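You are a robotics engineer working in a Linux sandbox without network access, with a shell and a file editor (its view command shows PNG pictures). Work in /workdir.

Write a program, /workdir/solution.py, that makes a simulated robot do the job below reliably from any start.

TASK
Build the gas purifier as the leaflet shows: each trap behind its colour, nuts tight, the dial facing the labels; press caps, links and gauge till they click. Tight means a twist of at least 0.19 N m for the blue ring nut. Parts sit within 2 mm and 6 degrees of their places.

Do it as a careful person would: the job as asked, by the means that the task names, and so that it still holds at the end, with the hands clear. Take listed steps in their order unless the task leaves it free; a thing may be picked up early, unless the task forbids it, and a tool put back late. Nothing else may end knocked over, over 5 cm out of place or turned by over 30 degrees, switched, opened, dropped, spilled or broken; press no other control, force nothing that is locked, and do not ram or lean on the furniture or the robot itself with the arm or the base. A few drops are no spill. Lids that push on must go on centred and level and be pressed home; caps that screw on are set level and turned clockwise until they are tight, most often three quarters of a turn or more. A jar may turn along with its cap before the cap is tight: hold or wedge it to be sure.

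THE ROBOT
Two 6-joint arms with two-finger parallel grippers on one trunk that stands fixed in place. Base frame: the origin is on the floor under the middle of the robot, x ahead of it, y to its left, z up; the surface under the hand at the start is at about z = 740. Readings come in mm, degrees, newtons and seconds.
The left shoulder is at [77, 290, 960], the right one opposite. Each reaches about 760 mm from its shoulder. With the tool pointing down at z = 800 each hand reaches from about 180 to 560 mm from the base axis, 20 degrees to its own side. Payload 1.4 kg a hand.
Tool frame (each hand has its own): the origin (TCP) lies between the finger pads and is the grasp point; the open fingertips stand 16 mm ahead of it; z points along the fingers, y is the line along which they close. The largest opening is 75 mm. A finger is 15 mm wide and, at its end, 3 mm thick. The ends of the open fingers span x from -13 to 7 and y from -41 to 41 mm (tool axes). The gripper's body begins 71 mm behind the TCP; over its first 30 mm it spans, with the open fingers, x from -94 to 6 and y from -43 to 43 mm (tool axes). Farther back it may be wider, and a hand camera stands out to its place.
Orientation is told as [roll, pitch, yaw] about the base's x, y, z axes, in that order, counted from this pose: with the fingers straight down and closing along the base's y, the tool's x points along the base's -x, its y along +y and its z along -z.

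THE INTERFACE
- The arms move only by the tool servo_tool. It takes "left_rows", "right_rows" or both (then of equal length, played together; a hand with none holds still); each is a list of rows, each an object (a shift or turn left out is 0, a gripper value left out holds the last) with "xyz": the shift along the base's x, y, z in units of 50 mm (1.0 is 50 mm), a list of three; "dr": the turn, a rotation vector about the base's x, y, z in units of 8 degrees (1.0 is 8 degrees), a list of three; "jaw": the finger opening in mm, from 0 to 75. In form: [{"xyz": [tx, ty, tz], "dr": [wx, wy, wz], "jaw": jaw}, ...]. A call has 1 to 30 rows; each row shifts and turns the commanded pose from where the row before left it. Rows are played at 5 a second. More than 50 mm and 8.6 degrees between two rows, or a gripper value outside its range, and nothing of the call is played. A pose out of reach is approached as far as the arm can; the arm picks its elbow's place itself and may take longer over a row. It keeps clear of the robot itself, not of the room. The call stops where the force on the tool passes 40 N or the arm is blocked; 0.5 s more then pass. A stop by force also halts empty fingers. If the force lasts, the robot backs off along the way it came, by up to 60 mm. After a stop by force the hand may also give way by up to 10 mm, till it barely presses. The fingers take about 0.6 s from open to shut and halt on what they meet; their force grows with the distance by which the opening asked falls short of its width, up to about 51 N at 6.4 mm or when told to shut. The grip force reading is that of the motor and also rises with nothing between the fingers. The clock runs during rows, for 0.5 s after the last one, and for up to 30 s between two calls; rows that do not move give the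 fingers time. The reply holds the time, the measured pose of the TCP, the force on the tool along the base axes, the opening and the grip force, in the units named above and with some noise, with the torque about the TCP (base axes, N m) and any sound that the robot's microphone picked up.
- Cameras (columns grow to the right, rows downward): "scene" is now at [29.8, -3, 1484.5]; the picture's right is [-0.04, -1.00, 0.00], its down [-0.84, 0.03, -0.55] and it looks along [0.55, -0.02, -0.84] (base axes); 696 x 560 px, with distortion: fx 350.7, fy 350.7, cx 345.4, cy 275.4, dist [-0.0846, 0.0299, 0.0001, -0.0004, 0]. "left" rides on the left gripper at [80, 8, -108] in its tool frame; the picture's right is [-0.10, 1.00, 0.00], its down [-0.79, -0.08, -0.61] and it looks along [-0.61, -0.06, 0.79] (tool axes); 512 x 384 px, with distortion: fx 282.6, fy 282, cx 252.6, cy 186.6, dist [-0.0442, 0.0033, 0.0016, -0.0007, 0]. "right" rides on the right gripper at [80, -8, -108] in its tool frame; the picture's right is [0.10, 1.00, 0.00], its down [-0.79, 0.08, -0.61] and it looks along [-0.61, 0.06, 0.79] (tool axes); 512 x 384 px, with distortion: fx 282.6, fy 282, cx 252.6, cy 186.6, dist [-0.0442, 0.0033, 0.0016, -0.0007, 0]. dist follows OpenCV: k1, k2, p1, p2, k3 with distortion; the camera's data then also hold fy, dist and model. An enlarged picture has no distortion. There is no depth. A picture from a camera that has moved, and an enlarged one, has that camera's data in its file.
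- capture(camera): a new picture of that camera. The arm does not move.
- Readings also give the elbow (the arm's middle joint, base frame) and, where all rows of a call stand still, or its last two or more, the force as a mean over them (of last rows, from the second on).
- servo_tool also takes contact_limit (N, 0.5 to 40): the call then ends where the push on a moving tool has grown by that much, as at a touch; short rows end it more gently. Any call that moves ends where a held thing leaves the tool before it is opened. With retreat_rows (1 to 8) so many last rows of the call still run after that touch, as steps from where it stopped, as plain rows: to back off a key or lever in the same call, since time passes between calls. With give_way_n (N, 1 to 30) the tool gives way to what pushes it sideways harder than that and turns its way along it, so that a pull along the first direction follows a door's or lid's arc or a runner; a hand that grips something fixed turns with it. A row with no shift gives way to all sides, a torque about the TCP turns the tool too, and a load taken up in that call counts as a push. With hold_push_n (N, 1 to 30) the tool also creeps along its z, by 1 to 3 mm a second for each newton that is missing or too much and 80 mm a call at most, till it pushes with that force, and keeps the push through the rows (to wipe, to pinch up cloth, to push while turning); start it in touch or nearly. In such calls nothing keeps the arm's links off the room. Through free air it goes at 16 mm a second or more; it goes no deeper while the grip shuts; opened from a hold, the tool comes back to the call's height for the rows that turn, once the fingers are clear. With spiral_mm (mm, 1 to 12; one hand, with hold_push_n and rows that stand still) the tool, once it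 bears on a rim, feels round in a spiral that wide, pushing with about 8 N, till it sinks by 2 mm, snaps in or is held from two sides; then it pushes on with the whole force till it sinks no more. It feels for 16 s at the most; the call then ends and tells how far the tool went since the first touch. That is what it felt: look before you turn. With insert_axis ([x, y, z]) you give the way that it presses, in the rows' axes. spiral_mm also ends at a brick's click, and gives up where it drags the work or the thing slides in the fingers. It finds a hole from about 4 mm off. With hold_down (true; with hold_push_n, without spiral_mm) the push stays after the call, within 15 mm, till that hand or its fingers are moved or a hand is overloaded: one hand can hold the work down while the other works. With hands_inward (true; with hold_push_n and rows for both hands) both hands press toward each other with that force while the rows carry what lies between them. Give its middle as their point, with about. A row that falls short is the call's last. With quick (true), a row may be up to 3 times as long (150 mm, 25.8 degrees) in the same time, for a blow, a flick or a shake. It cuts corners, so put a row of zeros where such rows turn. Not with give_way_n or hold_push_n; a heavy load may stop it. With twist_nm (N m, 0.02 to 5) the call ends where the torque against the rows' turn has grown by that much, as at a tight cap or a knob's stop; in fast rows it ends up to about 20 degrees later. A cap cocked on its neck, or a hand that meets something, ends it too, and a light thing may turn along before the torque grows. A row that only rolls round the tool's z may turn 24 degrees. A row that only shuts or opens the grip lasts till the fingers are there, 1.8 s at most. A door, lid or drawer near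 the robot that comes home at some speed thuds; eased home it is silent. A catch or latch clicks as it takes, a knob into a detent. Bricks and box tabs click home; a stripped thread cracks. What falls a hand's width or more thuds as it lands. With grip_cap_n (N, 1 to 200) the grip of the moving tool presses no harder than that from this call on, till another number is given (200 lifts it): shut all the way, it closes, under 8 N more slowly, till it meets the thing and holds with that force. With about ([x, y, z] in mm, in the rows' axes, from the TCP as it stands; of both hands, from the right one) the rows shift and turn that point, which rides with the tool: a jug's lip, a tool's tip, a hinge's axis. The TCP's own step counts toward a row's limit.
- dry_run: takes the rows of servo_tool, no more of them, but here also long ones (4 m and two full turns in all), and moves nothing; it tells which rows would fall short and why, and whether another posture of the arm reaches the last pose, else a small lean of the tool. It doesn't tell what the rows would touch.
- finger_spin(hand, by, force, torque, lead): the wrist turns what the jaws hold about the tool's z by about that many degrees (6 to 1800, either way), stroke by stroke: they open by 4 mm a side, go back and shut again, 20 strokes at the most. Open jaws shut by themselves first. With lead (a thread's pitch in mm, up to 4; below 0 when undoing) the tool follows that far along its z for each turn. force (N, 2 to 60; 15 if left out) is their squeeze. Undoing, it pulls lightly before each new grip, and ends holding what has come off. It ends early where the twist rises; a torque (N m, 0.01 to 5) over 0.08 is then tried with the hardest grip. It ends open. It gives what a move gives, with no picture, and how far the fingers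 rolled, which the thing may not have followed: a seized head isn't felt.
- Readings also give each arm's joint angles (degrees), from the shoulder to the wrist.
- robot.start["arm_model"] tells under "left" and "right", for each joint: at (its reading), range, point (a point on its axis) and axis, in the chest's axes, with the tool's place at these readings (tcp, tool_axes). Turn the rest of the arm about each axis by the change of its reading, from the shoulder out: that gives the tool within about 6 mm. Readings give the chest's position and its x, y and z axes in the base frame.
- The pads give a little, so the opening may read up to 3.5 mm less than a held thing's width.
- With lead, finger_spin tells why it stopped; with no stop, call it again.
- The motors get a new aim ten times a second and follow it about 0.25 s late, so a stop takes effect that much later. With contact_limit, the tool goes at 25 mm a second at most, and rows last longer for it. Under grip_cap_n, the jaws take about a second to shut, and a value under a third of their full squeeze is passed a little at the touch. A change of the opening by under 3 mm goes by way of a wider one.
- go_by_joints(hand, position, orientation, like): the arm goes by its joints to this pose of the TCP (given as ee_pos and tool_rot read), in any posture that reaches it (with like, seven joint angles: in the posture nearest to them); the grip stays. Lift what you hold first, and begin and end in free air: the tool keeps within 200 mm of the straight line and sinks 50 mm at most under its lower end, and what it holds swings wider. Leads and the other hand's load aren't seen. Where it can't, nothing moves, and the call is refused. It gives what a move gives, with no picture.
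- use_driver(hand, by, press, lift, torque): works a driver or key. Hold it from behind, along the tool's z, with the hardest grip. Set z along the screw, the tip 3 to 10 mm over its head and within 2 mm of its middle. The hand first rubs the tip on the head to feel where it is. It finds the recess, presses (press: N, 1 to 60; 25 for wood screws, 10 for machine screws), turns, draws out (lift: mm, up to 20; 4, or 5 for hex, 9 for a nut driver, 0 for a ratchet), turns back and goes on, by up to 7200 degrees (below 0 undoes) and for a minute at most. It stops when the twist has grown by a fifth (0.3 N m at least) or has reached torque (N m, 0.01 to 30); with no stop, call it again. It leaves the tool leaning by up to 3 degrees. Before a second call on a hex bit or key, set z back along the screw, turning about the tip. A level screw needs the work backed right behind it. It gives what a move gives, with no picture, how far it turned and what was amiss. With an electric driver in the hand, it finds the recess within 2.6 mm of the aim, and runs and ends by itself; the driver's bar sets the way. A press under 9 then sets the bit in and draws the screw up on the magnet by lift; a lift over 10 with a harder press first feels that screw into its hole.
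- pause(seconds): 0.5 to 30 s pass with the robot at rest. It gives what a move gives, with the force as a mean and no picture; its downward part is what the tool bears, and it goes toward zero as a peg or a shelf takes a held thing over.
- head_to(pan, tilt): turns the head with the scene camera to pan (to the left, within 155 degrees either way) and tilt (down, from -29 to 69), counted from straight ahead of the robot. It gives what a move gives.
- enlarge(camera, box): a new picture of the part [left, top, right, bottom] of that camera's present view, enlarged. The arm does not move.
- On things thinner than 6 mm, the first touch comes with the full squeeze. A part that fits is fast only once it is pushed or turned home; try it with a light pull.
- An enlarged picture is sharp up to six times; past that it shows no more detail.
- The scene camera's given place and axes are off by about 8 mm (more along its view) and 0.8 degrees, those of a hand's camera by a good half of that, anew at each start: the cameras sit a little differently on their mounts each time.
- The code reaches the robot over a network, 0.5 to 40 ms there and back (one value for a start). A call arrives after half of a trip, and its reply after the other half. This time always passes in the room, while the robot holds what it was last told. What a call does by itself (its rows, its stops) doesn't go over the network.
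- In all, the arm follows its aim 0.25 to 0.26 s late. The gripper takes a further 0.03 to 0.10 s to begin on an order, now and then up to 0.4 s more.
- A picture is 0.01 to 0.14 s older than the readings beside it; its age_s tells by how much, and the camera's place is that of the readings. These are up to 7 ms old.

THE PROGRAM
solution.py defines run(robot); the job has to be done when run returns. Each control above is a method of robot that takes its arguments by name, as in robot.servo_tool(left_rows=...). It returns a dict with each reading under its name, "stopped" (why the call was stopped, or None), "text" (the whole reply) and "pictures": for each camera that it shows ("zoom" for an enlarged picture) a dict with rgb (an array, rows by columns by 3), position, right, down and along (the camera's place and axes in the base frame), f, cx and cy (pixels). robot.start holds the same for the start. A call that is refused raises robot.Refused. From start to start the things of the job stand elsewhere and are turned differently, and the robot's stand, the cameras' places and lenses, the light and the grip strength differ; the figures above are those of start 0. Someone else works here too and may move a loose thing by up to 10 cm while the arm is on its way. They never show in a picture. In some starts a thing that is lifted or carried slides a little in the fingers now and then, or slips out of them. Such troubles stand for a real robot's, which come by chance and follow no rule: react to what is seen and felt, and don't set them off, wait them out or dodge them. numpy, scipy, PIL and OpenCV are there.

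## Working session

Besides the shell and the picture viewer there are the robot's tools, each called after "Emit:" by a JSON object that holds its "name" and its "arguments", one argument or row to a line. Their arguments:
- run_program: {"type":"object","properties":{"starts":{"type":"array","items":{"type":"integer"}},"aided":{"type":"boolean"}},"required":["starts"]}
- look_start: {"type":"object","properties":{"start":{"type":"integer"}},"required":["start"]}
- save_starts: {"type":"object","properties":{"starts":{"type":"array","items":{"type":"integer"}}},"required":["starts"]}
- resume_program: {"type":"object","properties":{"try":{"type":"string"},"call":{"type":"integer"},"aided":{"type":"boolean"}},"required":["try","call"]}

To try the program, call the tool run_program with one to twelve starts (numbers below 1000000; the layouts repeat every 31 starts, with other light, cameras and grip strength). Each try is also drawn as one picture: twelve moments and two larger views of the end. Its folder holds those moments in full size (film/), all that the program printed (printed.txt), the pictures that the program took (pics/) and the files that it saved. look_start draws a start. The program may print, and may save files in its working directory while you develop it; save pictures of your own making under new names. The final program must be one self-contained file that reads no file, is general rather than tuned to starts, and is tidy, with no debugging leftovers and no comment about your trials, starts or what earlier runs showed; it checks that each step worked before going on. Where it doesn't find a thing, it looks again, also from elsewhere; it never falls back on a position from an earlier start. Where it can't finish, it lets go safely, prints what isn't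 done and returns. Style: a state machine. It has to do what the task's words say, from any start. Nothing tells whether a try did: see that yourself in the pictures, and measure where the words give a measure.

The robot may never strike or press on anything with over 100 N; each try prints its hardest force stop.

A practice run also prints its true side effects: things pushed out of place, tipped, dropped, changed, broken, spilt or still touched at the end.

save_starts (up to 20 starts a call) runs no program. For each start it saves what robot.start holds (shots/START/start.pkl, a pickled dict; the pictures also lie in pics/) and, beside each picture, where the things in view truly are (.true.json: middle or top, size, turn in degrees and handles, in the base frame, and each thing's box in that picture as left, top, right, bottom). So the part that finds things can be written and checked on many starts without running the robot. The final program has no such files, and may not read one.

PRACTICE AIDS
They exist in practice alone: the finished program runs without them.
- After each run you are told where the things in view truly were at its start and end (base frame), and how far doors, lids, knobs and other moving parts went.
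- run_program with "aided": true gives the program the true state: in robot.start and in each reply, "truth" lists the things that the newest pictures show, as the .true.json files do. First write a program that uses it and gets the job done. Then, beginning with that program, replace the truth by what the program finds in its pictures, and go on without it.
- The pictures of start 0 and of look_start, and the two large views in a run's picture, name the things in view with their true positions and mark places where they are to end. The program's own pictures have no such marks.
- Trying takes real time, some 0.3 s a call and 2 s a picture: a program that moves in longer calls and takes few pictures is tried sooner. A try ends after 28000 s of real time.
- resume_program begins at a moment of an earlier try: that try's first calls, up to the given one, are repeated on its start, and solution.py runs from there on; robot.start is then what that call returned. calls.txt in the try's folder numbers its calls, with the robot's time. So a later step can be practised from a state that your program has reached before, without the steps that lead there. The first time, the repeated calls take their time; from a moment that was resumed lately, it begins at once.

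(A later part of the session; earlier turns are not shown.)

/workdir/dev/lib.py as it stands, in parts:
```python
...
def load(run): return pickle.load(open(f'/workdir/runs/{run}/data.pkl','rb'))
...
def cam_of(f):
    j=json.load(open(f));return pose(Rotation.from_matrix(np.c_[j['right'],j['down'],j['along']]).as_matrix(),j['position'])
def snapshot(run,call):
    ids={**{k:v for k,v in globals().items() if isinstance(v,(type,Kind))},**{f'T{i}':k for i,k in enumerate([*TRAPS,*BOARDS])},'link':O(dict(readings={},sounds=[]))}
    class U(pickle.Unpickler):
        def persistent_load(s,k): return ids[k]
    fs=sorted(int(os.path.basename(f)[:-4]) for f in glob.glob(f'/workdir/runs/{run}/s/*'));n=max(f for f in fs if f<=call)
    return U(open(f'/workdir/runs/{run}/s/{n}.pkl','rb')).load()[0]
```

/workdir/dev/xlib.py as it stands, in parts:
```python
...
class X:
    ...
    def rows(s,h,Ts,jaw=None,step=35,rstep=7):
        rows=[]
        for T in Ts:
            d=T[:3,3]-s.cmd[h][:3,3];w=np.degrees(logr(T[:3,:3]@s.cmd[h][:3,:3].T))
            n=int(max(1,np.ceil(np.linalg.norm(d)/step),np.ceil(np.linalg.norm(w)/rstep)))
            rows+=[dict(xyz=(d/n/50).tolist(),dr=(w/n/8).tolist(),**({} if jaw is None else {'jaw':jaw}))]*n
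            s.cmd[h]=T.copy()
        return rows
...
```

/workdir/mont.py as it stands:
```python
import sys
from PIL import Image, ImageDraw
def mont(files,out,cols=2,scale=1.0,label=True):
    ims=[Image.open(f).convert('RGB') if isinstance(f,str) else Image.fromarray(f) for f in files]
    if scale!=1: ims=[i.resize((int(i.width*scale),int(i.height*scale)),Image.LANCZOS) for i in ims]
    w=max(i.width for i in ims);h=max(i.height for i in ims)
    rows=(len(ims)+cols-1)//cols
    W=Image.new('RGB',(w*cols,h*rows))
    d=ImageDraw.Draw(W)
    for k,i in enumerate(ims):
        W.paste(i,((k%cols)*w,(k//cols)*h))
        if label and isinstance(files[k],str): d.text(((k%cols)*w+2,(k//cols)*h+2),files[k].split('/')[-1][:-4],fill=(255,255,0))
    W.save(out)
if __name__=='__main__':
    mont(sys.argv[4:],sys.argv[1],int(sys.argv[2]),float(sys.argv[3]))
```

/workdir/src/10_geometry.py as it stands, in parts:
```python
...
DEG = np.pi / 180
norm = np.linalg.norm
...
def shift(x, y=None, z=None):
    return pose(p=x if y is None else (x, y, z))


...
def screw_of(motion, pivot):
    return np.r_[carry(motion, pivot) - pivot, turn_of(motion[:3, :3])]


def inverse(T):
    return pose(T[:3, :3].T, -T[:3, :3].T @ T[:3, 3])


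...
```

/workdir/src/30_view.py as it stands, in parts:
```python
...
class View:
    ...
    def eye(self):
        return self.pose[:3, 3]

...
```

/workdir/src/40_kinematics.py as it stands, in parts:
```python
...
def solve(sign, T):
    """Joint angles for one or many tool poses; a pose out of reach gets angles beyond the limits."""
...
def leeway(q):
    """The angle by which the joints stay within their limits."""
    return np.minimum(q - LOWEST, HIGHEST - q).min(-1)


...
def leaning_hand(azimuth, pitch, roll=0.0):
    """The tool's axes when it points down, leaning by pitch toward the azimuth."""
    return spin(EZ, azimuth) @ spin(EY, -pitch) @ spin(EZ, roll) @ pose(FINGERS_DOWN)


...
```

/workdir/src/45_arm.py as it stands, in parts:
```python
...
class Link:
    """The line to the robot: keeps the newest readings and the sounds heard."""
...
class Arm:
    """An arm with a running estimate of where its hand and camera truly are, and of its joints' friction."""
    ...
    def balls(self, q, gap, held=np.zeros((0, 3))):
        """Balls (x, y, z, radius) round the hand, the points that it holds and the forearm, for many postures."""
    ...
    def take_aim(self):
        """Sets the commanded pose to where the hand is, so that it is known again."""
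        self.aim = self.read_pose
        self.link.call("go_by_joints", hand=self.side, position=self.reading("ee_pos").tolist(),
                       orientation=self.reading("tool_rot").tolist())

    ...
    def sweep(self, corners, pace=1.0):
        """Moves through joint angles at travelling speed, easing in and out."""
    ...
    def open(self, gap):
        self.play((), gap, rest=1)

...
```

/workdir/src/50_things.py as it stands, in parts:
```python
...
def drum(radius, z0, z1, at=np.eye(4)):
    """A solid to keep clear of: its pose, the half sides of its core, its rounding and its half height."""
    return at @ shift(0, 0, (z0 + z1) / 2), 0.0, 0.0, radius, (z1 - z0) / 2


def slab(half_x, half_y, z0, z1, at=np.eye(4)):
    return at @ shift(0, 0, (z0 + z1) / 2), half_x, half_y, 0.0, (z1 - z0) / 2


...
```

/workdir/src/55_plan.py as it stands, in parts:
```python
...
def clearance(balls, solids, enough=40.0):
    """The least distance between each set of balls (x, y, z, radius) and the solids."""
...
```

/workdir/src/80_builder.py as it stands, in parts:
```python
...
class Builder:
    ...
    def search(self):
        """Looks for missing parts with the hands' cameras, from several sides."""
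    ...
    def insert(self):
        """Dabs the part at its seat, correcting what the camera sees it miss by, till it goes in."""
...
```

```bash
cd /workdir && ./S 034 30; ls runs/034_start37; ls runs/034_start37/pics | head -5; head -c 1500 runs/034_start37/calls.txt; cat L
```

```text
== 034_start32 1 The purifier is built. moves 40 dabs 20 4 4 4 1 1 1 1 1 1 1 4 1 16 3 12 2 1 -1 2 
  c73 seal left : INSERT the seal does not go in
  c147 seal left : CARRY the seal sits badly in the fingers
  c243 seal left : CARRY the seal sits badly in the fingers
  c339 seal left : CARRY the seal sits badly in the fingers
  c1744 gauge left : GRASP the fingers missed the gauge
  c1767 gauge left : GRASP  2 (left hand): the held thing left the tool; the commanded p
  c1789 gauge left : GRASP the fingers missed the gauge
  c1821 gauge left : INSERT  3 (left hand): the held thing left the tool; the commanded p
  c1869 gauge left : APPROACH the gauge is not where it was
== 034_start33 2  moves 20 dabs 20 20 20 20 1 1 2 1 1 1 1 1 
  c73 seal left : INSERT the seal does not go in
  c152 seal left : INSERT the seal does not go in
  c265 seal left : INSERT the seal does not go in
  c344 seal left : INSERT the seal does not go in
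  c544 seal right : CHECK the seal does not sit at its seat
  c759 sleeve left : APPROACH head pan, tilt: [-0.1, 58.0]
  c780 sleeve left : GRASP head pan, tilt: [-0.1, 58.0]
  c792 sleeve left : APPROACH head pan, tilt: [-0.1, 58.0]
  c812 sleeve left : GRASP head pan, tilt: [-0.1, 58.0]
  c824 sleeve left : APPROACH head pan, tilt: [-0.1, 58.0]
  c844 sleeve left : GRASP head pan, tilt: [-0.1, 58.0]
== 034_start34 3  moves 35 dabs 5 3 1 1 1 1 1 1 1 1 1 19 3 1 2 1 12 
  c92 seal left : CARRY the seal sits badly in the fingers
  c191 seal left : CARRY the seal sits badly in the fingers
  c575 nut left : TIGHTEN the fingers missed the nut
  c602 nut left : TIGHTEN the fingers missed the nut
  c1850 gauge right : GRASP the fingers missed the gauge
  c1865 gauge right : APPROACH the gauge is not where it was
  c1882 gauge left : APPROACH the gauge is not where it was
  c1905 gauge right : GRASP the fingers missed the gauge
  c1920 gauge left : APPROACH the gauge is not where it was
  c1943 gauge right : GRASP the fingers missed the gauge
== 034_start37 6  moves 23 dabs 1 2 1 11 1 2 1 1 1 1 1 1 1 1 6 2 
  c105 seal left : CARRY the seal sits badly in the fingers
  c160 seal left : INSERT  6 (left hand): the force on the tool passed its limit at 40 
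  c1402 link left :  ! heard: thud
  c1443 link left : SEARCH not found: link
  c1552 link left : SEARCH not found: link
  c1629 link left : SEARCH not found: link
  c1706 link left : SEARCH not found: link
  c1784 link left : SEARCH not found: link
  c1861 link left : SEARCH not found: link
== 034_start41 10 Not done: link, gauge. Last trouble: the plate is not in view. moves 26 dabs 1 4 20 2 1 1 1 1 1 1 1 1 1 1 1 1 4 
  c283 seal left : INSERT the seal does not go in
  c1555 link left : LOOK the plate is not in view
  c1564 link left : LOOK the plate is not in view
  c1572 link left : LOOK the plate is not in view
  c1580 link left : LOOK the plate is not in view
  c1588 link left : LOOK the plate is not in view
  c1596 link left : LOOK the plate is not in view
  c1604 link left : LOOK the plate is not in view
  c1612 link left : LOOK the plate is not in view
  c1620 link left : LOOK the plate is not in view
  c1628 link left : LOOK the plate is not in view
  c1636 link left : LOOK the plate is not in view
  c1644 link left : LOOK the plate is not in view
  c1652 link left : LOOK the plate is not in view
  c1660 link left : LOOK the plate is not in view
  c1668 link left : LOOK the plate is not in view
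  c1676 link left : LOOK the plate is not in view
  c1684 link left : LOOK the plate is not in view
  c1692 link left : LOOK the plate is not in view
  c1700 link left : LOOK the plate is not in view
  c1708 link left : LOOK the plate is not in view
  c1716 link left : LOOK the plate is not in view
  c1724 link left : LOOK the plate is not in view
  c1732 link left : LOOK the plate is not in view
  c1740 link left : LOOK the plate is not in view
== 034_start53 22 Not done: link, gauge. Last trouble: go_by_joints was refused: it found no way there; nothing moved. moves 28 dabs 20 8 5 1 1 1 1 1 1 1 1 2 1 2 11 7 1 
  c73 seal left : INSERT the seal does not go in
  c147 seal left : CARRY the seal sits badly in the fingers
  c193 seal right : GRASP the fingers missed the seal
  c325 seal left : CARRY the seal sits badly in the fingers
  c600 sleeve left : CARRY head pan, tilt: [0.0, 58.0]
  c1656 link right : GRASP head pan, tilt: [0.0, 58.0]
  c1657 link right : RECOVER head pan, tilt: [0.0, 58.0]
  c1659 link right : RECOVER head pan, tilt: [0.0, 58.0]
  c1661 link right : RECOVER go_by_joints was refused: it found no way there; nothing moved
  c1662 link right : RECOVER go_by_joints was refused: it found no way there; nothing moved
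  c1663 link right : RECOVER go_by_joints was refused: it found no way there; nothing moved
  c1664 link right : RECOVER go_by_joints was refused: it found no way there; nothing moved
  c1665 link right : RECOVER go_by_joints was refused: it found no way there; nothing moved
  c1666 link right : RECOVER go_by_joints was refused: it found no way there; nothing moved
  c1667 link right : RECOVER go_by_joints was refused: it found no way there; nothing moved
  c1668 link right : RECOVER go_by_joints was refused: it found no way there; nothing moved
  c1669 link right : RECOVER go_by_joints was refused: it found no way there; nothing moved
  c1670 link right : RECOVER go_by_joints was refused: it found no way there; nothing moved
  c1671 link right : RECOVER go_by_joints was refused: it found no way there; nothing moved
  c1672 link right : RECOVER go_by_joints was refused: it found no way there; nothing moved
  c1673 link right : RECOVER go_by_joints was refused: it found no way there; nothing moved
  c1674 link right : RECOVER go_by_joints was refused: it found no way there; nothing moved
  c1675 link right : RECOVER go_by_joints was refused: it found no way there; nothing moved
  c1676 link right : RECOVER go_by_joints was refused: it found no way there; nothing moved
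  c1677 link right : RECOVER go_by_joints was refused: it found no way there; nothing moved
  c1678 link right : RECOVER go_by_joints was refused: it found no way there; nothing moved
  c1679 link right : RECOVER go_by_joints was refused: it found no way there; nothing moved
  c1680 link right : RECOVER go_by_joints was refused: it found no way there; nothing moved
  c1681 link right : RECOVER go_by_joints was refused: it found no way there; nothing moved
calls.txt
d
film
film.png
log.txt
pics
printed.txt
s
solution.py
v
000_left.json
000_left.png
000_right.json
000_right.png
000_scene.json
1 0.7 s go_by_joints
2 3.6 s servo_tool
3 4.4 s go_by_joints
4 7.3 s servo_tool
5 8.4 s head_to
6 8.4 s enlarge
7 8.6 s enlarge
8 8.6 s enlarge
9 8.6 s enlarge
10 8.6 s enlarge
11 8.6 s enlarge
12 8.7 s enlarge
13 8.7 s enlarge
14 8.7 s enlarge
15 11.9 s enlarge
16 11.9 s enlarge
17 11.9 s enlarge
18 11.9 s enlarge
19 11.9 s enlarge
20 11.9 s enlarge
21 12.0 s enlarge
22 12.0 s enlarge
23 33.0 s servo_tool
24 33.0 s enlarge
25 36.5 s servo_tool
26 37.2 s servo_tool
27 37.2 s enlarge
28 40.2 s servo_tool
29 40.9 s servo_tool
30 40.9 s enlarge
31 43.5 s servo_tool
32 44.2 s servo_tool
33 44.2 s enlarge
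34 46.6 s servo_tool
35 47.4 s servo_tool
36 47.4 s enlarge
37 50.0 s servo_tool
38 50.7 s servo_tool
39 50.7 s enlarge
40 54.5 s servo_tool
41 55.4 s servo_tool
42 55.4 s enlarge
43 60.2 s servo_tool
44 60.9 s servo_tool
45 60.9 s enlarge
46 63.7 s servo_tool
47 64.4 s servo_tool
48 64.4 s enlarge
49 67.0 s servo_tool
50 67.7 s servo_tool
51 67.7 s enlarge
52 70.2 s servo_tool
53 70.9 s servo_tool
54 70.9 s enlarge
55 73.7 s servo_tool
56 74.4 s servo_tool
57 74.4 s enlarge
58 79.0 s servo_tool
59 81.8 s servo_tool
60 82.6 s go_by_joints
61 85.3 s servo_tool
62 86.0 s servo_tool
63 86.0 s enlarge
64 86.1 s enlarge
65 88.0 s servo_tool
66 91.1 s servo_tool
67 92.0 s servo_tool
68 93.3 s servo_tool
69 97.5 s servo_tool
70 98.2 s servo_tool
71 98.2 s enlarge
72 98.2 s enlarge
73 98.3 s enlarge
74 100.6 s servo_tool
75 100.6 s enlarge
76 100.7 s enlarge
77 103.6 s servo_tool
78 103.#!/bin/sh
cat $(ls -d /workdir/runs/*$1 | tail -1)/log.txt | sed "s/  */ /g;s/\[ /[/g;s/ \]/]/g;s/array//g;s/'true', //g;s/np.float64//g;s/ ,/,/g"
```

View /workdir/start0/pics/000_scene.png

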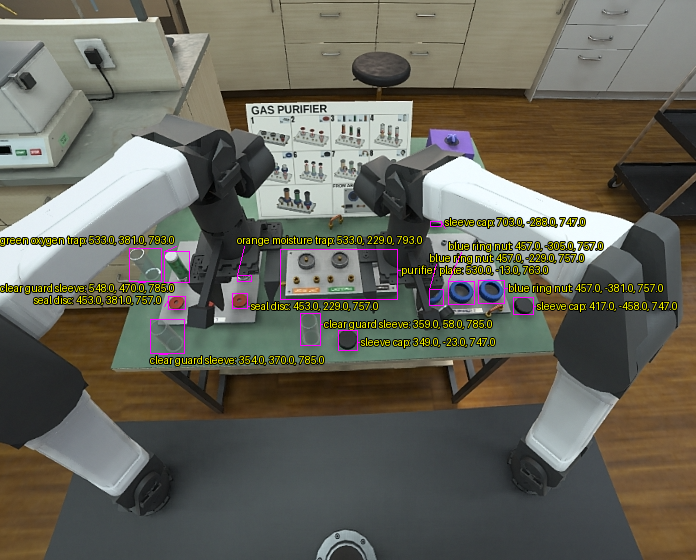

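```bash
cd /workdir && ./R 034_start33 745 795; echo ======; ./R 034_start53 590 625; echo =====; ./R 034_start53 1640 1662
```

```text
 #197 absorb 0.61/1352 [0 0.4 0.8][-0 0.1 -0]
 #198 check 0.64/350 [-0.1 -0.2 1.8][-1.1 -1.3 -0]
 plate 0.66 #199
MOVE sleeve left cost7.2 g4 [270 355 759] p35>58 table [340 -80 740] 
SETBACK APPROACH head pan, tilt: [-0.1, 58.0]
 plate 0.66 #200
MOVE sleeve left cost7.4 g3 [270 355 759] p22>70 table [500 300 748] 
 #201 absorb 0.39/1852 [-2.7 -0.3 0.7][-0.1 0.5 -0.4]
 reconsider [269.5 355.2 759.2]/92(0.38) [269.6 355.3 759.3]/92(0.39) #202
 #203 approach 0.50/402 [-0 0.2 0.9][-0 1 -0]
GRASP c780
SETBACK GRASP head pan, tilt: [-0.1, 58.0]
 plate 0.66 #204
MOVE sleeve left cost7.7 g4 [270 356 760] p34>58 table [340 -80 740] 
SETBACK APPROACH head pan, tilt: [-0.1, 58.0]
======
MOVE sleeve left cost2.3 g10 [263 352 785] p8>8 seat [356 5 778] 
 #145 absorb 0.50/934 [-0.2 0.4 -1.9][0 -0.2 -0.1]
 #146 approach 0.60/402 [-0.7 0 1.5][-0.1 -1.1 -0]
GRASP c596
 gap 35.00
CARRY c600
SETBACK CARRY head pan, tilt: [0.0, 58.0]
 plate 0.67 #147
MOVE sleeve left cost3.9 g10 [263 352 787] p9>8 seat [356 5 778] 
CARRY c612
 #148 see_load 0.48/312 [-0.4 0.7 -0.4][-0.4 -0.4 0.1]
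 miss [-0.7 3.4 104.7][0.2 0.1 -0] #149 0.48/316 F [-1.1 0.5 -0.9] true[0.1 -2.6 -1.6]1
INSERT c617
 miss [-0.8 -0 88.5][0.2 0.4 -0.1] #150 0.50/317 F [0.9 -0.5 0.3] true[1 -2.1 -1.4]1
 miss [-1 0.9 76.3][0.5 0.4 -0.1] #151 0.52/286 F [1.4 -1.4 0.4] true[1.2 -2.9 -2.2]1
=====
 plate 0.54 #256
MOVE link right cost9.2 g17 [278 -343 746] p41>54 table [440 260 748] 
 #257 absorb 0.42/294 [-2.8 -3.9 3.6][-0.6 0.3 -0.1]
 reconsider [278.4 -342.8 746.4]/95(0.48) [278.2 -342.9 746.4]/95(0.38) #258
 #259 approach 0.40/243 [-0.3 0.4 1.1][1.1 -2.3 0.5]
GRASP c1656
SETBACK GRASP head pan, tilt: [0.0, 58.0]
SETBACK RECOVER head pan, tilt: [0.0, 58.0]
SETBACK RECOVER head pan, tilt: [0.0, 58.0]
SETBACK RECOVER go_by_joints was refused: it found no way there; nothing moved
```

```bash
cd /workdir && cat > /tmp/q.py <<'E'
import sys;sys.path.insert(0,'/workdir/dev')
from lib import *
def qs(run,a,b_,side):
    b=snapshot(run,a);arm=[x for x in b.arms if x.side==side][0]
    for c in range(a,b_):
        f=f'/workdir/runs/{run}/pics/{c:03d}_zoom.json'
        if os.path.exists(f):
            T=cam_of(f)
            if T[2,3]>1400: continue
            T=T@inverse(arm.given_mount);print(c,solve(arm.sign,T)/DEG,T[:3,3])
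if __name__=='__main__': qs(sys.argv[1],int(sys.argv[2]),int(sys.argv[3]),sys.argv[4])
E
cp /tmp/q.py dev/q.py; python3 dev/q.py 034_start33 759 795 left; echo; python3 dev/q.py 034_start53 590 612 left; echo; python3 dev/q.py 034_start53 1645 1662 right; echo; python3 dev/q.py 034_start37 150 175 left;  ./R 034_start37 140 175 12
```

```text
759 [-26.6   44.49 -23.31  41.07  -3.04  -3.69] [526.88  53.2  882.94]
773 [-19.3    0.41  42.57  32.3   -2.39  -3.16] [302.8  205.05 857.53]
774 [-19.3    0.41  42.57  32.3   -2.39  -3.16] [302.8  205.05 857.53]
782 [-31.87  41.47 -36.51  71.87  -3.85   1.18] [441.79  50.54 952.72]
783 [-31.87  41.47 -36.51  71.87  -3.85   1.18] [441.79  50.54 952.72]
784 [-31.87  41.47 -36.51  71.87  -3.85   1.18] [441.79  50.54 952.72]
786 [-31.94  42.59 -34.47  69.03  -3.78   0.95] [445.07  47.86 935.41]
787 [-31.94  42.59 -34.47  69.03  -3.78   0.95] [445.07  47.86 935.41]
789 [-32.04  41.96 -31.51  66.3   -3.55   0.72] [445.22  47.42 927.15]
790 [-32.04  41.96 -31.51  66.3   -3.55   0.72] [445.22  47.42 927.15]

599 [ -34.43   -3.81   44.69   55.96   16.04 -116.39] [243.72 183.84 863.12]
600 [ -34.43   -3.81   44.69   55.96   16.04 -116.39] [243.72 183.84 863.12]
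607 [-40.25  55.39 -62.73  97.27  16.27 -90.47] [424.04  -2.46 954.83]
608 [-40.25  55.39 -62.73  97.27  16.27 -90.47] [424.04  -2.46 954.83]
609 [-40.26  55.32 -62.61  97.21  16.27 -90.47] [423.94  -2.46 954.83]
610 [-40.26  55.32 -62.61  97.21  16.27 -90.47] [423.94  -2.46 954.83]

1651 [ 50.67  59.36 -35.71  49.19  -2.68  51.56] [382.17 135.19 812.15]
1652 [ 50.67  59.36 -35.71  49.19  -2.68  51.56] [382.17 135.19 812.15]
1653 [ 50.67  59.37 -35.72  49.2   -2.68  51.56] [382.17 135.19 812.15]
1655 [ 50.21  62.65 -38.1   49.18  -1.8   52.17] [385.44 136.86 794.86]
1656 [ 50.21  62.65 -38.11  49.19  -1.79  52.17] [385.43 136.86 794.85]
1658 [ 50.13  62.88 -37.15  47.78  -1.32  52.03] [385.19 137.45 789.24]
1659 [ 50.13  62.88 -37.15  47.78  -1.32  52.03] [385.19 137.45 789.24]

150 [-27.08  34.76  22.36  21.49  -4.     1.63] [374.16 127.75 759.73]
170 [-28.98  36.04   9.86  40.37  -0.54   0.65] [374.96 124.35 796.65]
171 [-28.98  36.04   9.86  40.37  -0.54   0.65] [374.96 124.35 796.65]
MOVE seal left cost5.4 g4 [378 140 742] p0>0 seat [535 107 768] 
 #33 absorb 0.70/1721 [0.1 0.7 1.1][0 0.1 0.1]
 #34 approach 0.76/133 [0.2 -0.1 0.4][-0.1 -0.1 -0]
GRASP c151
 gap 34.60
CARRY c155
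 #35 see_load 0.61/109 [-0 0.2 -0.1][0.4 -0.3 0]
 miss [-5.6 2.2 26.7][0.8 0.2 -0.4] #36 0.61/109 F [-2.1 0.6 0] true[-0.4 -0.1 0.8]1
INSERT c160
 miss [-1.1 3.9 11.4][0 0.4 0.4] #37 0.58/109 F [0.9 0.1 0.6] true[0 0.1 0.1]0
 miss [-3.2 -2.4 11.1][-0.2 0.4 -0.1] #38 0.52/109 F [1.8 -1 2.3] true[0.2 0.4 0.4]0
 miss [3.1 -4.6 10.4][-1.7 -0.8 -0.9] #39 0.58/109 F [-12.3 5.1 5.2] true[-1.1 0.5 1.1]2
 ! STOP stopped in row 6 (left hand): the force on the tool passed its limit at 40 N (the readings are from after the stop); the commanded pose is now
SETBACK INSERT stopped in row 6 (left hand): the force on the tool passed its limit at 40 
 plate 0.72 #40
```

```bash
cd /workdir && cat > dev/q.py <<'E'
import sys;sys.path.insert(0,'/workdir/dev')
from lib import *
def zooms(run):
    cs=[int(l.split()[0]) for l in open(f'/workdir/runs/{run}/calls.txt') if 'enlarge' in l]
    fs=sorted(glob.glob(f'/workdir/runs/{run}/pics/*_zoom.json'),key=lambda f:int(os.path.basename(f).split('_')[0]))
    return dict(zip(cs,fs))
def qs(run,a,b_,side):
    b=snapshot(run,a);arm=[x for x in b.arms if x.side==side][0];last=0
    for c,f in zooms(run).items():
        if a<=c<b_:
            T=cam_of(f)
            if T[2,3]>1400 or norm(T-last)<.2: continue
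            last=T;T=T@inverse(arm.given_mount);print(c,(solve(arm.sign,T)/DEG).round(1),T[:3,3].round(1))
if __name__=='__main__': qs(sys.argv[1],int(sys.argv[2]),int(sys.argv[3]),sys.argv[4])
E
grep -c enlarge runs/034_start33/calls.txt; ls runs/034_start33/pics/*zoom.json | wc -l
python3 dev/q.py 034_start33 759 795 left; echo; python3 dev/q.py 034_start53 590 612 left; echo; python3 dev/q.py 034_start53 1645 1662 right; echo; python3 dev/q.py 034_start37 150 175 left
```

```text
495
495
778 [19.  -5.8 63.1 13.6 -7.7 10.3] [266.9 355.9 808.2]

595 [13.8 -6.  47.8 42.8 -0.6  3.2] [248.  347.  860.4]

1654 [ 30.7  19.   70.8   3.  -37.7 -87. ] [ 263.5 -337.8  786.5]

150 [-29.   36.    9.9  40.4  -0.5   0.6] [375.  124.4 796.7]
158 [-18.5  67.4 -52.4  71.9  -0.3 -69.3] [533.5  97.  815.8]
162 [-18.3  69.8 -53.7  70.6  -0.9 -69.4] [538.   96.  800.3]
165 [-19.   72.7 -59.4  73.7  -0.9 -69.6] [539.1  89.1 800.9]
168 [-18.6  74.  -62.1  73.1  -2.  -68.5] [547.7  86.4 801.4]
```

```bash
cd /workdir && rm -rf runs/02*/pics runs/03[0-3]*/pics && cat > /tmp/x.py <<'E'
def run(robot):
    link=Link(robot);arm=Arm(link,'left');other=Arm(link,'right');other.sweep([other.home]);arm.sweep([np.radians([0,30,0,55,0,0])]);arm.take_aim();out=[]
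    for y,z,p,r in product((0,150,300,420),(760,850,950,1050),(0,25,50),(0,-90,90)):
        cur=arm.aim;rows=[];Ts=[]
        for x in np.arange(420,120,-12):
            T=shift(x,y,z)@leaning_hand(np.arctan2(y-300,x-60),p*DEG,r*DEG)
            st=screw_of(T@inverse(cur),cur[:3,3])/np.repeat([50,8*DEG],3);cur=T;Ts.append(T)
            rows.append(dict(xyz=st[:3].tolist(),dr=st[3:].tolist()))
        try: t=robot.dry_run(left_rows=rows)['text']
        except robot.Refused as e: t='REFUSED '+str(e)
        out.append(((y,z,p,r),Ts,t))
    pickle.dump(out,open('data.pkl','wb'))
E
./mk "$(cat /tmp/x.py)"
```

```text
(no output)
```

Emit:
{"name": "run_program", "arguments": {
  "starts": [9],
  "aided": true
}}

```text
start 9: the program ran to its end; ended at 8 s after 149 calls; force stops 0; side effects: none; picture: runs/035_start9/film.png
truly, at the start (base frame, mm): purifier plate middle [413.0, 55.0, 763.0], turned -176.0 degrees; seal disc middle [403.0, 431.0, 757.0], turned -90.0 degrees; orange moisture trap middle [483.0, 279.0, 793.0], turned -90.0 degrees; clear guard sleeve middle [352.0, 511.0, 785.0], turned -5.0 degrees; seal disc middle [403.0, 355.0, 757.0], turned -90.0 degrees; green oxygen trap middle [464.0, 456.0, 793.0], turned -141.0 degrees; clear guard sleeve middle [609.0, 157.0, 785.0], turned 85.0 degrees; seal disc middle [403.0, 279.0, 757.0], turned -90.0 degrees; black hydrocarbon trap middle [483.0, 355.0, 793.0], turned -90.0 degrees; clear guard sleeve middle [318.0, 221.0, 785.0], turned -161.0 degrees; blue ring nut middle [407.0, -179.0, 757.0], turned -90.0 degrees; sleeve cap middle [645.0, -274.0, 747.0], turned 135.0 degrees; blue ring nut middle [407.0, -255.0, 757.0], turned -90.0 degrees; sleeve cap middle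 [299.0, -208.0, 747.0], turned -115.0 degrees; blue ring nut middle [407.0, -331.0, 757.0], turned -90.0 degrees; sleeve cap middle [530.0, -404.0, 747.0], turned -38.0 degrees
truly, at the end (base frame, mm): purifier plate middle [413.0, 55.0, 763.0], turned -176.0 degrees; seal disc middle [403.0, 431.0, 757.0], turned -90.0 degrees; orange moisture trap middle [483.0, 279.0, 793.0], turned -90.0 degrees; clear guard sleeve middle [352.0, 511.0, 785.0], turned -5.0 degrees; seal disc middle [403.0, 355.0, 757.0], turned -90.0 degrees; green oxygen trap middle [464.0, 456.0, 793.0], turned -141.0 degrees; clear guard sleeve middle [609.0, 157.0, 785.0], turned 85.0 degrees; seal disc middle [403.0, 279.0, 757.0], turned -90.0 degrees; black hydrocarbon trap middle [483.0, 355.0, 793.0], turned -90.0 degrees; clear guard sleeve middle [318.0, 221.0, 785.0], turned -161.0 degrees; blue ring nut middle [407.0, -179.0, 757.0], turned -90.0 degrees; sleeve cap middle [645.0, -274.0, 747.0], turned 135.0 degrees; blue ring nut middle [407.0, -255.0, 757.0], turned -90.0 degrees; sleeve cap middle [299.0, -208.0, 747.0], turned -115.0 degrees; blue ring nut middle [407.0, -331.0, 757.0], turned -90.0 degrees; sleeve cap middle [530.0, -404.0, 747.0], turned -38.0 degrees
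```

```bash
cd /workdir; python3 - <<'E'
import sys;sys.path.insert(0,'dev')
from lib import *
import re,collections
D=load('035_start9')
print(D[72][0],D[72][2][:1200])
c=collections.Counter(re.sub(r'-?[\d.]+','N',l) for d in D for l in d[2].splitlines())
for k,v in c.most_common(14): print(v,k[:260])
E
```

```text
(300, 760, 0, 0) left hand would fall short: row 20, 21, 22, 23, 24, 25 (row 20: the arm would meet the robot's body; short by 14.0 mm and 0.0 degrees; no clear posture reaches the last pose from here)
35 every row is in reach
15 left hand would fall short: row N, N, N, N, N, N, N (row N: the arm would meet the robot's body; short by N mm and N degrees; no clear posture reaches the last pose from here)
9 left hand would fall short: row N, N, N, N, N, N, N, N, N, N, N, N, N, N, N, N, N, N, N, N, N, N, N, N, N (row N: joint N at its end (N is at the shoulder); short by N mm and N degrees; no clear posture reaches the last pose from here; it does with the tool tu
7 left hand would fall short: row N, N, N, N, N, N, N, N (row N: the arm would meet the robot's body; short by N mm and N degrees; no clear posture reaches the last pose from here)
7 left hand would fall short: row N, N, N, N, N, N, N, N, N, N, N, N, N, N (row N: the arm would meet the robot's body; short by N mm and N degrees; no clear posture reaches the last pose from here)
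7 left hand would fall short: row N, N, N, N, N, N (row N: the arm would meet the robot's body; short by N mm and N degrees; no clear posture reaches the last pose from here)
6 left hand would fall short: row N, N, N, N, N, N, N, N, N, N (row N: the arm would meet the robot's body; short by N mm and N degrees; no clear posture reaches the last pose from here)
4 left hand would fall short: row N, N, N, N, N, N, N, N, N, N, N, N (row N: the arm would meet the robot's body; short by N mm and N degrees; no clear posture reaches the last pose from here)
4 left hand would fall short: row N, N, N, N, N, N, N, N, N, N, N, N, N, N, N (row N: the arm would meet the robot's body; short by N mm and N degrees; no clear posture reaches the last pose from here)
3 left hand would fall short: row N, N, N, N, N (row N: the arm would meet the robot's body; short by N mm and N degrees; no clear posture reaches the last pose from here)
3 left hand would fall short: row N, N, N, N, N, N, N, N, N, N, N, N, N (row N: the arm would meet the robot's body; short by N mm and N degrees; no clear posture reaches the last pose from here)
3 left hand would fall short: row N, N (row N: the arm would meet the robot's body; short by N mm and N degrees; no clear posture reaches the last pose from here; it does with the tool turned by [N, N, N] degrees about the base axes)
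3 left hand would fall short: row N, N, N, N, N, N, N, N, N, N, N, N, N, N, N, N (row N: joint N at its end (N is at the shoulder); short by N mm and N degrees; no clear posture reaches the last pose from here)
3 left hand would fall short: row N, N, N, N (row N: the arm would meet the robot's body; short by N mm and N degrees; no clear posture reaches the last pose from here)
```

```bash
cd /workdir && cat > /tmp/a.py <<'E'
import sys;sys.path.insert(0,'dev')
from lib import *
import re,collections
D=load('035_start9')
b=snapshot('034_start33',20);arm=b.arms[0];arm.base=np.eye(4);arm.offsets=np.zeros(6)
for key,Ts,t in D:
    m=re.search(r'fall short: row ([\d, ]+) \(row (\d+): ([^;]*); short by ([\d.]+)',t)
    if not m or 'at its end' in m[3] or key[1]==850: continue
    n=int(m[2])
    if n==1: continue
    T=shift(float(m[4]),0,0)@Ts[n-1];q=solve(1,T);B=arm.balls(q,75);i=np.argmin(B[:,0]-B[:,3])
    print(key,m[3][-12:],int(T[0,3]),(q/DEG).round().astype(int),'xmin',int(B[i,0]-B[i,3]),B[i,1:].round().astype(int))
E
python3 /tmp/a.py | sed 's/  */ /g' | cut -c1-110
```

```text
(0, 760, 0, 0) robot's body 223 [-62 40 13 37 0 1] xmin 128 [ 81 1113 50]
(0, 760, 0, -90) robot's body 276 [-61 38 17 35 0 85] xmin 125 [ 91 1118 50]
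(0, 760, 0, 90) robot's body 196 [-58 32 28 30 0 -80] xmin 79 [-20 871 7]
(0, 760, 25, 0) robot's body 237 [-59 26 41 -2 -1 1] xmin 101 [ 145 1137 50]
(0, 760, 25, -90) robot's body 291 [-60 29 43 -7 3 83] xmin 101 [ 138 1128 50]
(0, 760, 25, 90) robot's body 281 [-45 28 44 -7 -4 -82] xmin 139 [ 170 1129 50]
(0, 760, 50, 0) robot's body 245 [-58 27 64 -51 -1 1] xmin 93 [ 166 1120 50]
(0, 760, 50, -90) robot's body 307 [-60 39 60 -58 6 85] xmin 106 [ 134 1091 50]
(0, 760, 50, 90) robot's body 310 [-40 39 59 -57 -9 -83] xmin 156 [ 9 814 7]
(150, 760, 0, 0) robot's body 213 [-45 21 48 21 0 1] xmin 114 [213 871 7]
(150, 760, 0, -90) robot's body 270 [-45 21 47 22 0 81] xmin 122 [ 187 1144 50]
(150, 760, 0, 90) robot's body 211 [-33 15 58 18 0 -77] xmin 110 [ 90 871 7]
(150, 760, 25, 0) robot's body 285 [-34 14 60 -9 -1 1] xmin 111 [ 233 1150 50]
(150, 760, 25, -90) robot's body 286 [-46 15 69 -18 5 80] xmin 89 [ 219 1144 50]
(150, 760, 25, 90) robot's body 273 [-22 14 71 -19 -6 -77] xmin 110 [ 260 1145 50]
(150, 760, 50, -90) robot's body 327 [-43 41 78 -78 10 81] xmin 111 [213 915 42]
(150, 760, 50, 90) robot's body 309 [-15 43 81 -82 -13 -79] xmin 128 [270 916 42]
(150, 950, 25, 0) robot's body 157 [-56 -36 47 54 -2 4] xmin -22 [ 349 1178 50]
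(150, 950, 50, 0) robot's body 236 [-39 -48 61 27 -2 1] xmin -68 [ 364 1137 50]
(300, 760, 0, 0) robot's body 206 [ 0 10 64 16 0 0] xmin 89 [278 871 7]
(300, 760, 0, -90) robot's body 228 [-15 7 68 15 0 75] xmin 96 [ 277 1155 50]
(300, 760, 0, 90) robot's body 228 [ 15 7 68 15 0 -75] xmin 96 [ 323 1155 50]
(300, 760, 25, 0) robot's body 309 [ 0 11 65 -11 0 0] xmin 114 [ 300 1152 50]
(300, 950, 0, 0) robot's body 162 [ 0 -29 43 76 0 0] xmin -20 [ 300 1191 50]
(300, 950, 0, -90) robot's body 175 [-21 -34 45 79 0 69] xmin -39 [ 319 1182 50]
(300, 950, 0, 90) robot's body 177 [ 21 -34 45 79 0 -69] xmin -38 [ 282 1183 50]
(300, 950, 25, 0) robot's body 240 [ 0 -36 47 54 0 0] xmin -48 [ 300 1178 50]
(300, 950, 25, -90) robot's body 204 [-31 -52 55 65 13 62] xmin -88 [ 359 1136 50]
(300, 950, 25, 90) robot's body 207 [ 30 -52 55 65 -12 -63] xmin -87 [ 244 1137 50]
(300, 950, 50, 0) robot's body 293 [ 0 -48 61 26 0 0] xmin -89 [ 300 1138 50]
(300, 950, 50, -90) robot's body 210 [-63 -70 67 64 43 39] xmin -60 [ 438 1072 50]
(300, 950, 50, 90) robot's body 216 [ 57 -71 68 60 -40 -45] xmin -75 [ 168 1068 50]
(420, 760, 0, 0) robot's body 186 [44 15 58 18 0 -1] xmin 86 [359 871 7]
(420, 760, 0, -90) robot's body 218 [25 13 61 17 0 75] xmin 114 [ 349 1152 50]
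(420, 760, 0, 90) robot's body 247 [ 44 16 56 18 0 -80] xmin 105 [ 392 1150 50]
(420, 760, 25, 0) robot's body 300 [26 14 61 -9 1 -1] xmin 117 [ 353 1150 50]
(420, 760, 25, -90) robot's body 232 [ 17 7 82 -23 8 73] xmin 78 [ 321 1149 50]
(420, 760, 25, 90) robot's body 268 [ 44 11 76 -21 -6 -77] xmin 76 [ 365 1147 50]
(420, 760, 50, 0) robot's body 293 [ 27 25 85 -70 1 -1] xmin 112 [348 948 42]
(420, 760, 50, 90) robot's body 330 [ 38 43 80 -82 -11 -81] xmin 109 [373 915 42]
(420, 950, 25, 0) robot's body 194 [ 41 -36 47 54 2 -3] xmin -33 [ 262 1178 50]
(420, 950, 25, -90) robot's body 140 [ 24 -51 55 65 14 58] xmin -90 [ 254 1139 50]
(420, 950, 25, 90) robot's body 144 [ 83 -54 55 65 -10 -68] xmin -4 [ 182 1132 50]
(420, 950, 50, 0) robot's body 258 [ 31 -48 61 27 1 -1] xmin -76 [ 249 1137 50]
(420, 950, 50, -90) robot's body 148 [-11 -68 67 65 44 35] xmin -138 [ 328 1078 50]
(420, 950, 50, 90) robot's body 158 [105 -76 68 61 -36 -52] xmin 1 [ 335 1062 44]
```

```bash
cd /workdir && cat > /tmp/a.py <<'E'
import sys;sys.path.insert(0,'dev')
from lib import *
import re,collections
D=load('035_start9')
b=snapshot('034_start33',20);arm=b.arms[0];arm.base=np.eye(4);arm.offsets=np.zeros(6)
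for key,Ts,t in D:
    m=re.search(r'fall short: row ([\d, ]+) \(row (\d+): ([^;]*); short by ([\d.]+)',t)
    if not m or 'at its end' in m[3] or key[3]==90: continue
    n=int(m[2])
    if n==1: continue
    T=Ts[n-1];q=solve(1,T);B=arm.balls(q,75)[:-5];i=np.argmin(B[:,0]-B[:,3])
    print(key,int(T[0,3]),m[4],(q/DEG).round().astype(int),'xmin',int(B[i,0]-B[i,3]),B[i,1:3].round().astype(int),'rbase',int((np.hypot(B[:,0]-60,B[:,1]-300)-B[:,3]).min()))
E
python3 /tmp/a.py | sed 's/  */ /g' | cut -c1-110
```

```text
(0, 760, 0, 0) 216 7.0 [-63 40 14 36 0 0] xmin 139 [ 87 871] rbase 222
(0, 760, 0, -90) 264 12.0 [-63 37 19 34 0 83] xmin 163 [-20 830] rbase 296
(0, 760, 25, 0) 228 9.0 [-61 25 42 -2 0 0] xmin 130 [116 814] rbase 191
(0, 760, 25, -90) 288 3.0 [-61 28 44 -7 3 83] xmin 164 [ 32 919] rbase 262
(0, 760, 50, 0) 240 5.0 [-59 27 64 -52 0 0] xmin 134 [121 748] rbase 180
(0, 760, 50, -90) 300 7.0 [-61 39 61 -59 7 84] xmin 138 [ 77 872] rbase 210
(0, 850, 0, 0) 192 14.0 [-66 27 11 52 0 0] xmin 120 [ 91 961] rbase 211
(0, 850, 0, -90) 204 3.0 [-72 20 21 49 0 82] xmin 101 [ -8 920] rbase 266
(0, 850, 25, 0) 204 4.0 [-64 8 38 19 0 0] xmin 114 [122 904] rbase 180
(0, 850, 25, -90) 240 3.0 [-68 7 44 14 4 82] xmin 120 [ 41 1009] rbase 235
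(0, 850, 50, 0) 240 9.0 [-59 1 60 -21 0 0] xmin 134 [121 838] rbase 180
(0, 850, 50, -90) 288 8.0 [-63 10 62 -32 8 84] xmin 127 [ 80 962] rbase 202
(150, 760, 0, 0) 204 9.0 [-46 20 50 21 0 0] xmin 105 [213 871] rbase 91
(150, 760, 0, -90) 264 6.0 [-46 21 48 21 0 80] xmin 174 [139 822] rbase 187
(150, 760, 25, 0) 276 9.0 [-35 13 62 -10 0 0] xmin 136 [215 814] rbase 110
(150, 760, 25, -90) 276 10.0 [-48 14 71 -19 5 78] xmin 146 [156 919] rbase 150
(150, 760, 50, -90) 324 3.0 [-44 41 78 -79 11 81] xmin 141 [178 872] rbase 131
(150, 850, 0, 0) 192 9.0 [-49 2 44 44 0 0] xmin 96 [217 961] rbase 83
(150, 850, 0, -90) 204 10.0 [-58 -5 50 44 0 78] xmin 107 [116 920] rbase 142
(150, 850, 25, 0) 192 13.0 [-49 -24 65 24 0 0] xmin 72 [245 904] rbase 47
(150, 850, 25, -90) 240 8.0 [-55 -20 67 18 6 76] xmin 111 [ 164 1009] rbase 122
(150, 850, 50, 0) 288 12.0 [-33 -20 76 -16 0 0] xmin 139 [217 838] rbase 103
(150, 850, 50, -90) 288 4.0 [-50 -14 84 -29 13 79] xmin 107 [187 962] rbase 101
(150, 950, 25, 0) 144 13.0 [-61 -38 47 55 0 0] xmin 46 [ 266 1004] rbase 19
(150, 950, 50, 0) 228 8.0 [-42 -50 62 28 0 0] xmin 90 [237 938] rbase 55
(300, 760, 0, 0) 192 14.0 [ 0 8 67 15 0 0] xmin 75 [278 871] rbase 16
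(300, 760, 0, -90) 216 12.0 [-16 5 71 14 0 74] xmin 149 [240 822] rbase 90
(300, 760, 25, 0) 300 9.0 [ 0 9 67 -11 0 0] xmin 147 [278 814] rbase 87
(300, 850, 0, 0) 216 12.0 [ 0 -8 53 45 0 0] xmin 99 [278 961] rbase 40
(300, 850, 0, -90) 204 6.0 [-17 -21 62 49 0 73] xmin 137 [240 913] rbase 78
(300, 850, 25, 0) 252 11.0 [ 0 -26 66 25 0 0] xmin 99 [278 904] rbase 39
(300, 850, 25, -90) 216 12.0 [-27 -47 77 38 11 65] xmin 98 [ 256 1009] rbase 49
(300, 850, 50, 0) 312 12.0 [ 0 -28 79 -12 0 0] xmin 142 [300 880] rbase 82
(300, 950, 0, 0) 156 6.0 [ 0 -30 43 77 0 0] xmin 39 [ 278 1061] rbase -4
(300, 950, 0, -90) 168 7.0 [-22 -36 46 80 0 68] xmin 101 [ 240 1012] rbase 42
(300, 950, 25, 0) 228 12.0 [ 0 -39 48 56 0 0] xmin 75 [ 278 1004] rbase 15
(300, 950, 25, -90) 192 12.0 [-35 -55 55 69 14 57] xmin 74 [ 256 1109] rbase 28
(300, 950, 50, 0) 288 5.0 [ 0 -49 62 28 0 0] xmin 118 [300 980] rbase 58
(300, 950, 50, -90) 204 6.0 [-69 -68 67 69 46 30] xmin 26 [ 256 1062] rbase 1
(420, 760, 0, 0) 180 6.0 [45 14 59 17 0 0] xmin 80 [359 871] rbase 53
(420, 760, 0, -90) 204 14.0 [27 10 64 16 0 77] xmin 110 [490 871] rbase 121
(420, 760, 25, 0) 288 12.0 [ 28 12 63 -10 0 0] xmin 141 [372 814] rbase 105
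(420, 760, 25, -90) 228 4.0 [ 18 6 83 -23 7 74] xmin 103 [470 851] rbase 95
(420, 760, 50, 0) 288 5.0 [ 28 25 86 -71 0 0] xmin 133 [367 748] rbase 88
(420, 850, 0, 0) 168 10.0 [48 -6 52 45 0 0] xmin 71 [354 961] rbase 45
(420, 850, 0, -90) 192 10.0 [ 28 -12 56 46 0 76] xmin 95 [486 961] rbase 112
(420, 850, 25, 0) 216 6.0 [ 38 -25 65 24 0 0] xmin 80 [349 904] rbase 44
(420, 850, 25, -90) 204 14.0 [ 19 -35 74 28 9 71] xmin 75 [461 941] rbase 77
(420, 850, 50, 0) 312 5.0 [ 25 -18 75 -17 0 0] xmin 155 [373 838] rbase 109
(420, 950, 25, 0) 180 14.0 [ 45 -38 48 56 0 0] xmin 54 [ 333 1004] rbase 17
(420, 950, 25, -90) 132 8.0 [ 27 -53 55 67 13 60] xmin -2 [ 419 1041] rbase 35
(420, 950, 50, 0) 252 6.0 [ 32 -50 62 28 0 0] xmin 102 [357 938] rbase 56
(420, 950, 50, -90) 144 4.0 [-12 -69 67 67 45 34] xmin -9 [ 401 1004] rbase 1
```

```bash
cd /workdir && cat > /tmp/a.py <<'E'
import sys;sys.path.insert(0,'dev')
from lib import *
import re,collections
D=load('035_start9')
b=snapshot('034_start33',20);arm=b.arms[0];arm.base=np.eye(4);arm.offsets=np.zeros(6)
Q=[];bad=[];K=[]
for key,Ts,t in D:
    m=re.search(r'fall short: row ([\d, ]+) \(row (\d+): ([^;]*); short by ([\d.]+)',t)
    rows=[int(x) for x in m[1].split(',')] if m else []
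    for i,T in enumerate(Ts):
        q=solve(1,T)
        if leeway(q)>2*DEG and not(rows and rows[0]==1): Q.append(q);bad.append(i+1 in rows);K.append((key,int(T[0,3])))
Q=np.array(Q);bad=np.array(bad);B=arm.balls(Q,75)
fold=69+12*(1-np.cos(Q[:,5]))-(Q[:,2]+.42*Q[:,3])/DEG
for X,Z,R in product((155,165,175),(850,862,875),(45,)):
    c=clearance(B,[slab(200,700,0,Z,shift(X-200,0,0)),drum(R,800,1000,shift(60,300,0))])
    ok=(c>.5)&(fold>2)
    print(X,Z,R,'false ok',(ok&bad).sum(),'false bad',(~ok&~bad).sum(),[K[i] for i in np.flatnonzero(ok&bad)][:9])
E
python3 /tmp/a.py | cut -c1-300; python3 - <<'E'
import json
for n in range(31):
    print(n,[(t['name'].split()[-1],int(t['centre'][0]),int(t['centre'][1]),t['tilt']) for t in json.load(open(f'/workdir/shots/{n}/pics/000_scene.true.json'))['things'] if t['centre'][0]<285],end='; ')
E
```

```text
155 850 45 false ok 22 false bad 209 [((0, 760, 0, -90), 264), ((0, 760, 25, -90), 288), ((0, 760, 25, -90), 276), ((0, 850, 0, -90), 204), ((0, 850, 0, -90), 192), ((0, 850, 0, 90), 180), ((0, 850, 25, 0), 204), ((0, 850, 25, -90), 240), ((0, 850, 25, -90), 228)]
155 862 45 false ok 15 false bad 215 [((0, 760, 0, -90), 264), ((0, 760, 25, -90), 288), ((0, 760, 25, -90), 276), ((0, 850, 0, -90), 204), ((0, 850, 0, 90), 180), ((0, 850, 25, 0), 204), ((0, 850, 25, -90), 240), ((0, 850, 25, -90), 228), ((0, 850, 50, -90), 288)]
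155 875 45 false ok 8 false bad 227 [((0, 760, 0, -90), 264), ((0, 760, 25, -90), 288), ((0, 760, 25, -90), 276), ((0, 850, 50, -90), 288), ((0, 850, 50, 90), 204), ((150, 760, 0, -90), 264), ((150, 760, 0, -90), 252), ((150, 760, 25, -90), 276)]
165 850 45 false ok 8 false bad 238 [((0, 760, 25, -90), 288), ((0, 850, 0, -90), 204), ((0, 850, 25, -90), 240), ((0, 850, 25, -90), 228), ((0, 850, 50, -90), 288), ((0, 850, 50, -90), 276), ((150, 760, 0, -90), 264), ((150, 850, 25, -90), 240)]
165 862 45 false ok 4 false bad 250 [((0, 760, 25, -90), 288), ((0, 850, 25, -90), 240), ((0, 850, 50, -90), 288), ((150, 760, 0, -90), 264)]
165 875 45 false ok 2 false bad 263 [((0, 760, 25, -90), 288), ((150, 760, 0, -90), 264)]
175 850 45 false ok 2 false bad 273 [((0, 850, 25, -90), 240), ((0, 850, 50, -90), 288)]
175 862 45 false ok 0 false bad 290 []
175 875 45 false ok 0 false bad 313 []
0 []; 1 []; 2 [('sleeve', 279, 359, 92)]; 3 []; 4 []; 5 []; 6 []; 7 [('sleeve', 235, 357, 92)]; 8 []; 9 []; 10 []; 11 []; 12 []; 13 []; 14 []; 15 [('sleeve', 255, 359, 0), ('sleeve', 228, 228, 92)]; 16 []; 17 []; 18 []; 19 []; 20 []; 21 []; 22 [('sleeve', 246, 184, 0), ('sleeve', 252, 352, 0)]; 23 []; 24 []; 25 []; 26 []; 27 []; 28 []; 29 []; 30 [('sleeve', 272, 363, 0), ('sleeve', 267, 58, 0), ('cap', 284, -18, 0), ('cap', 256, -234, 0)]; 
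```

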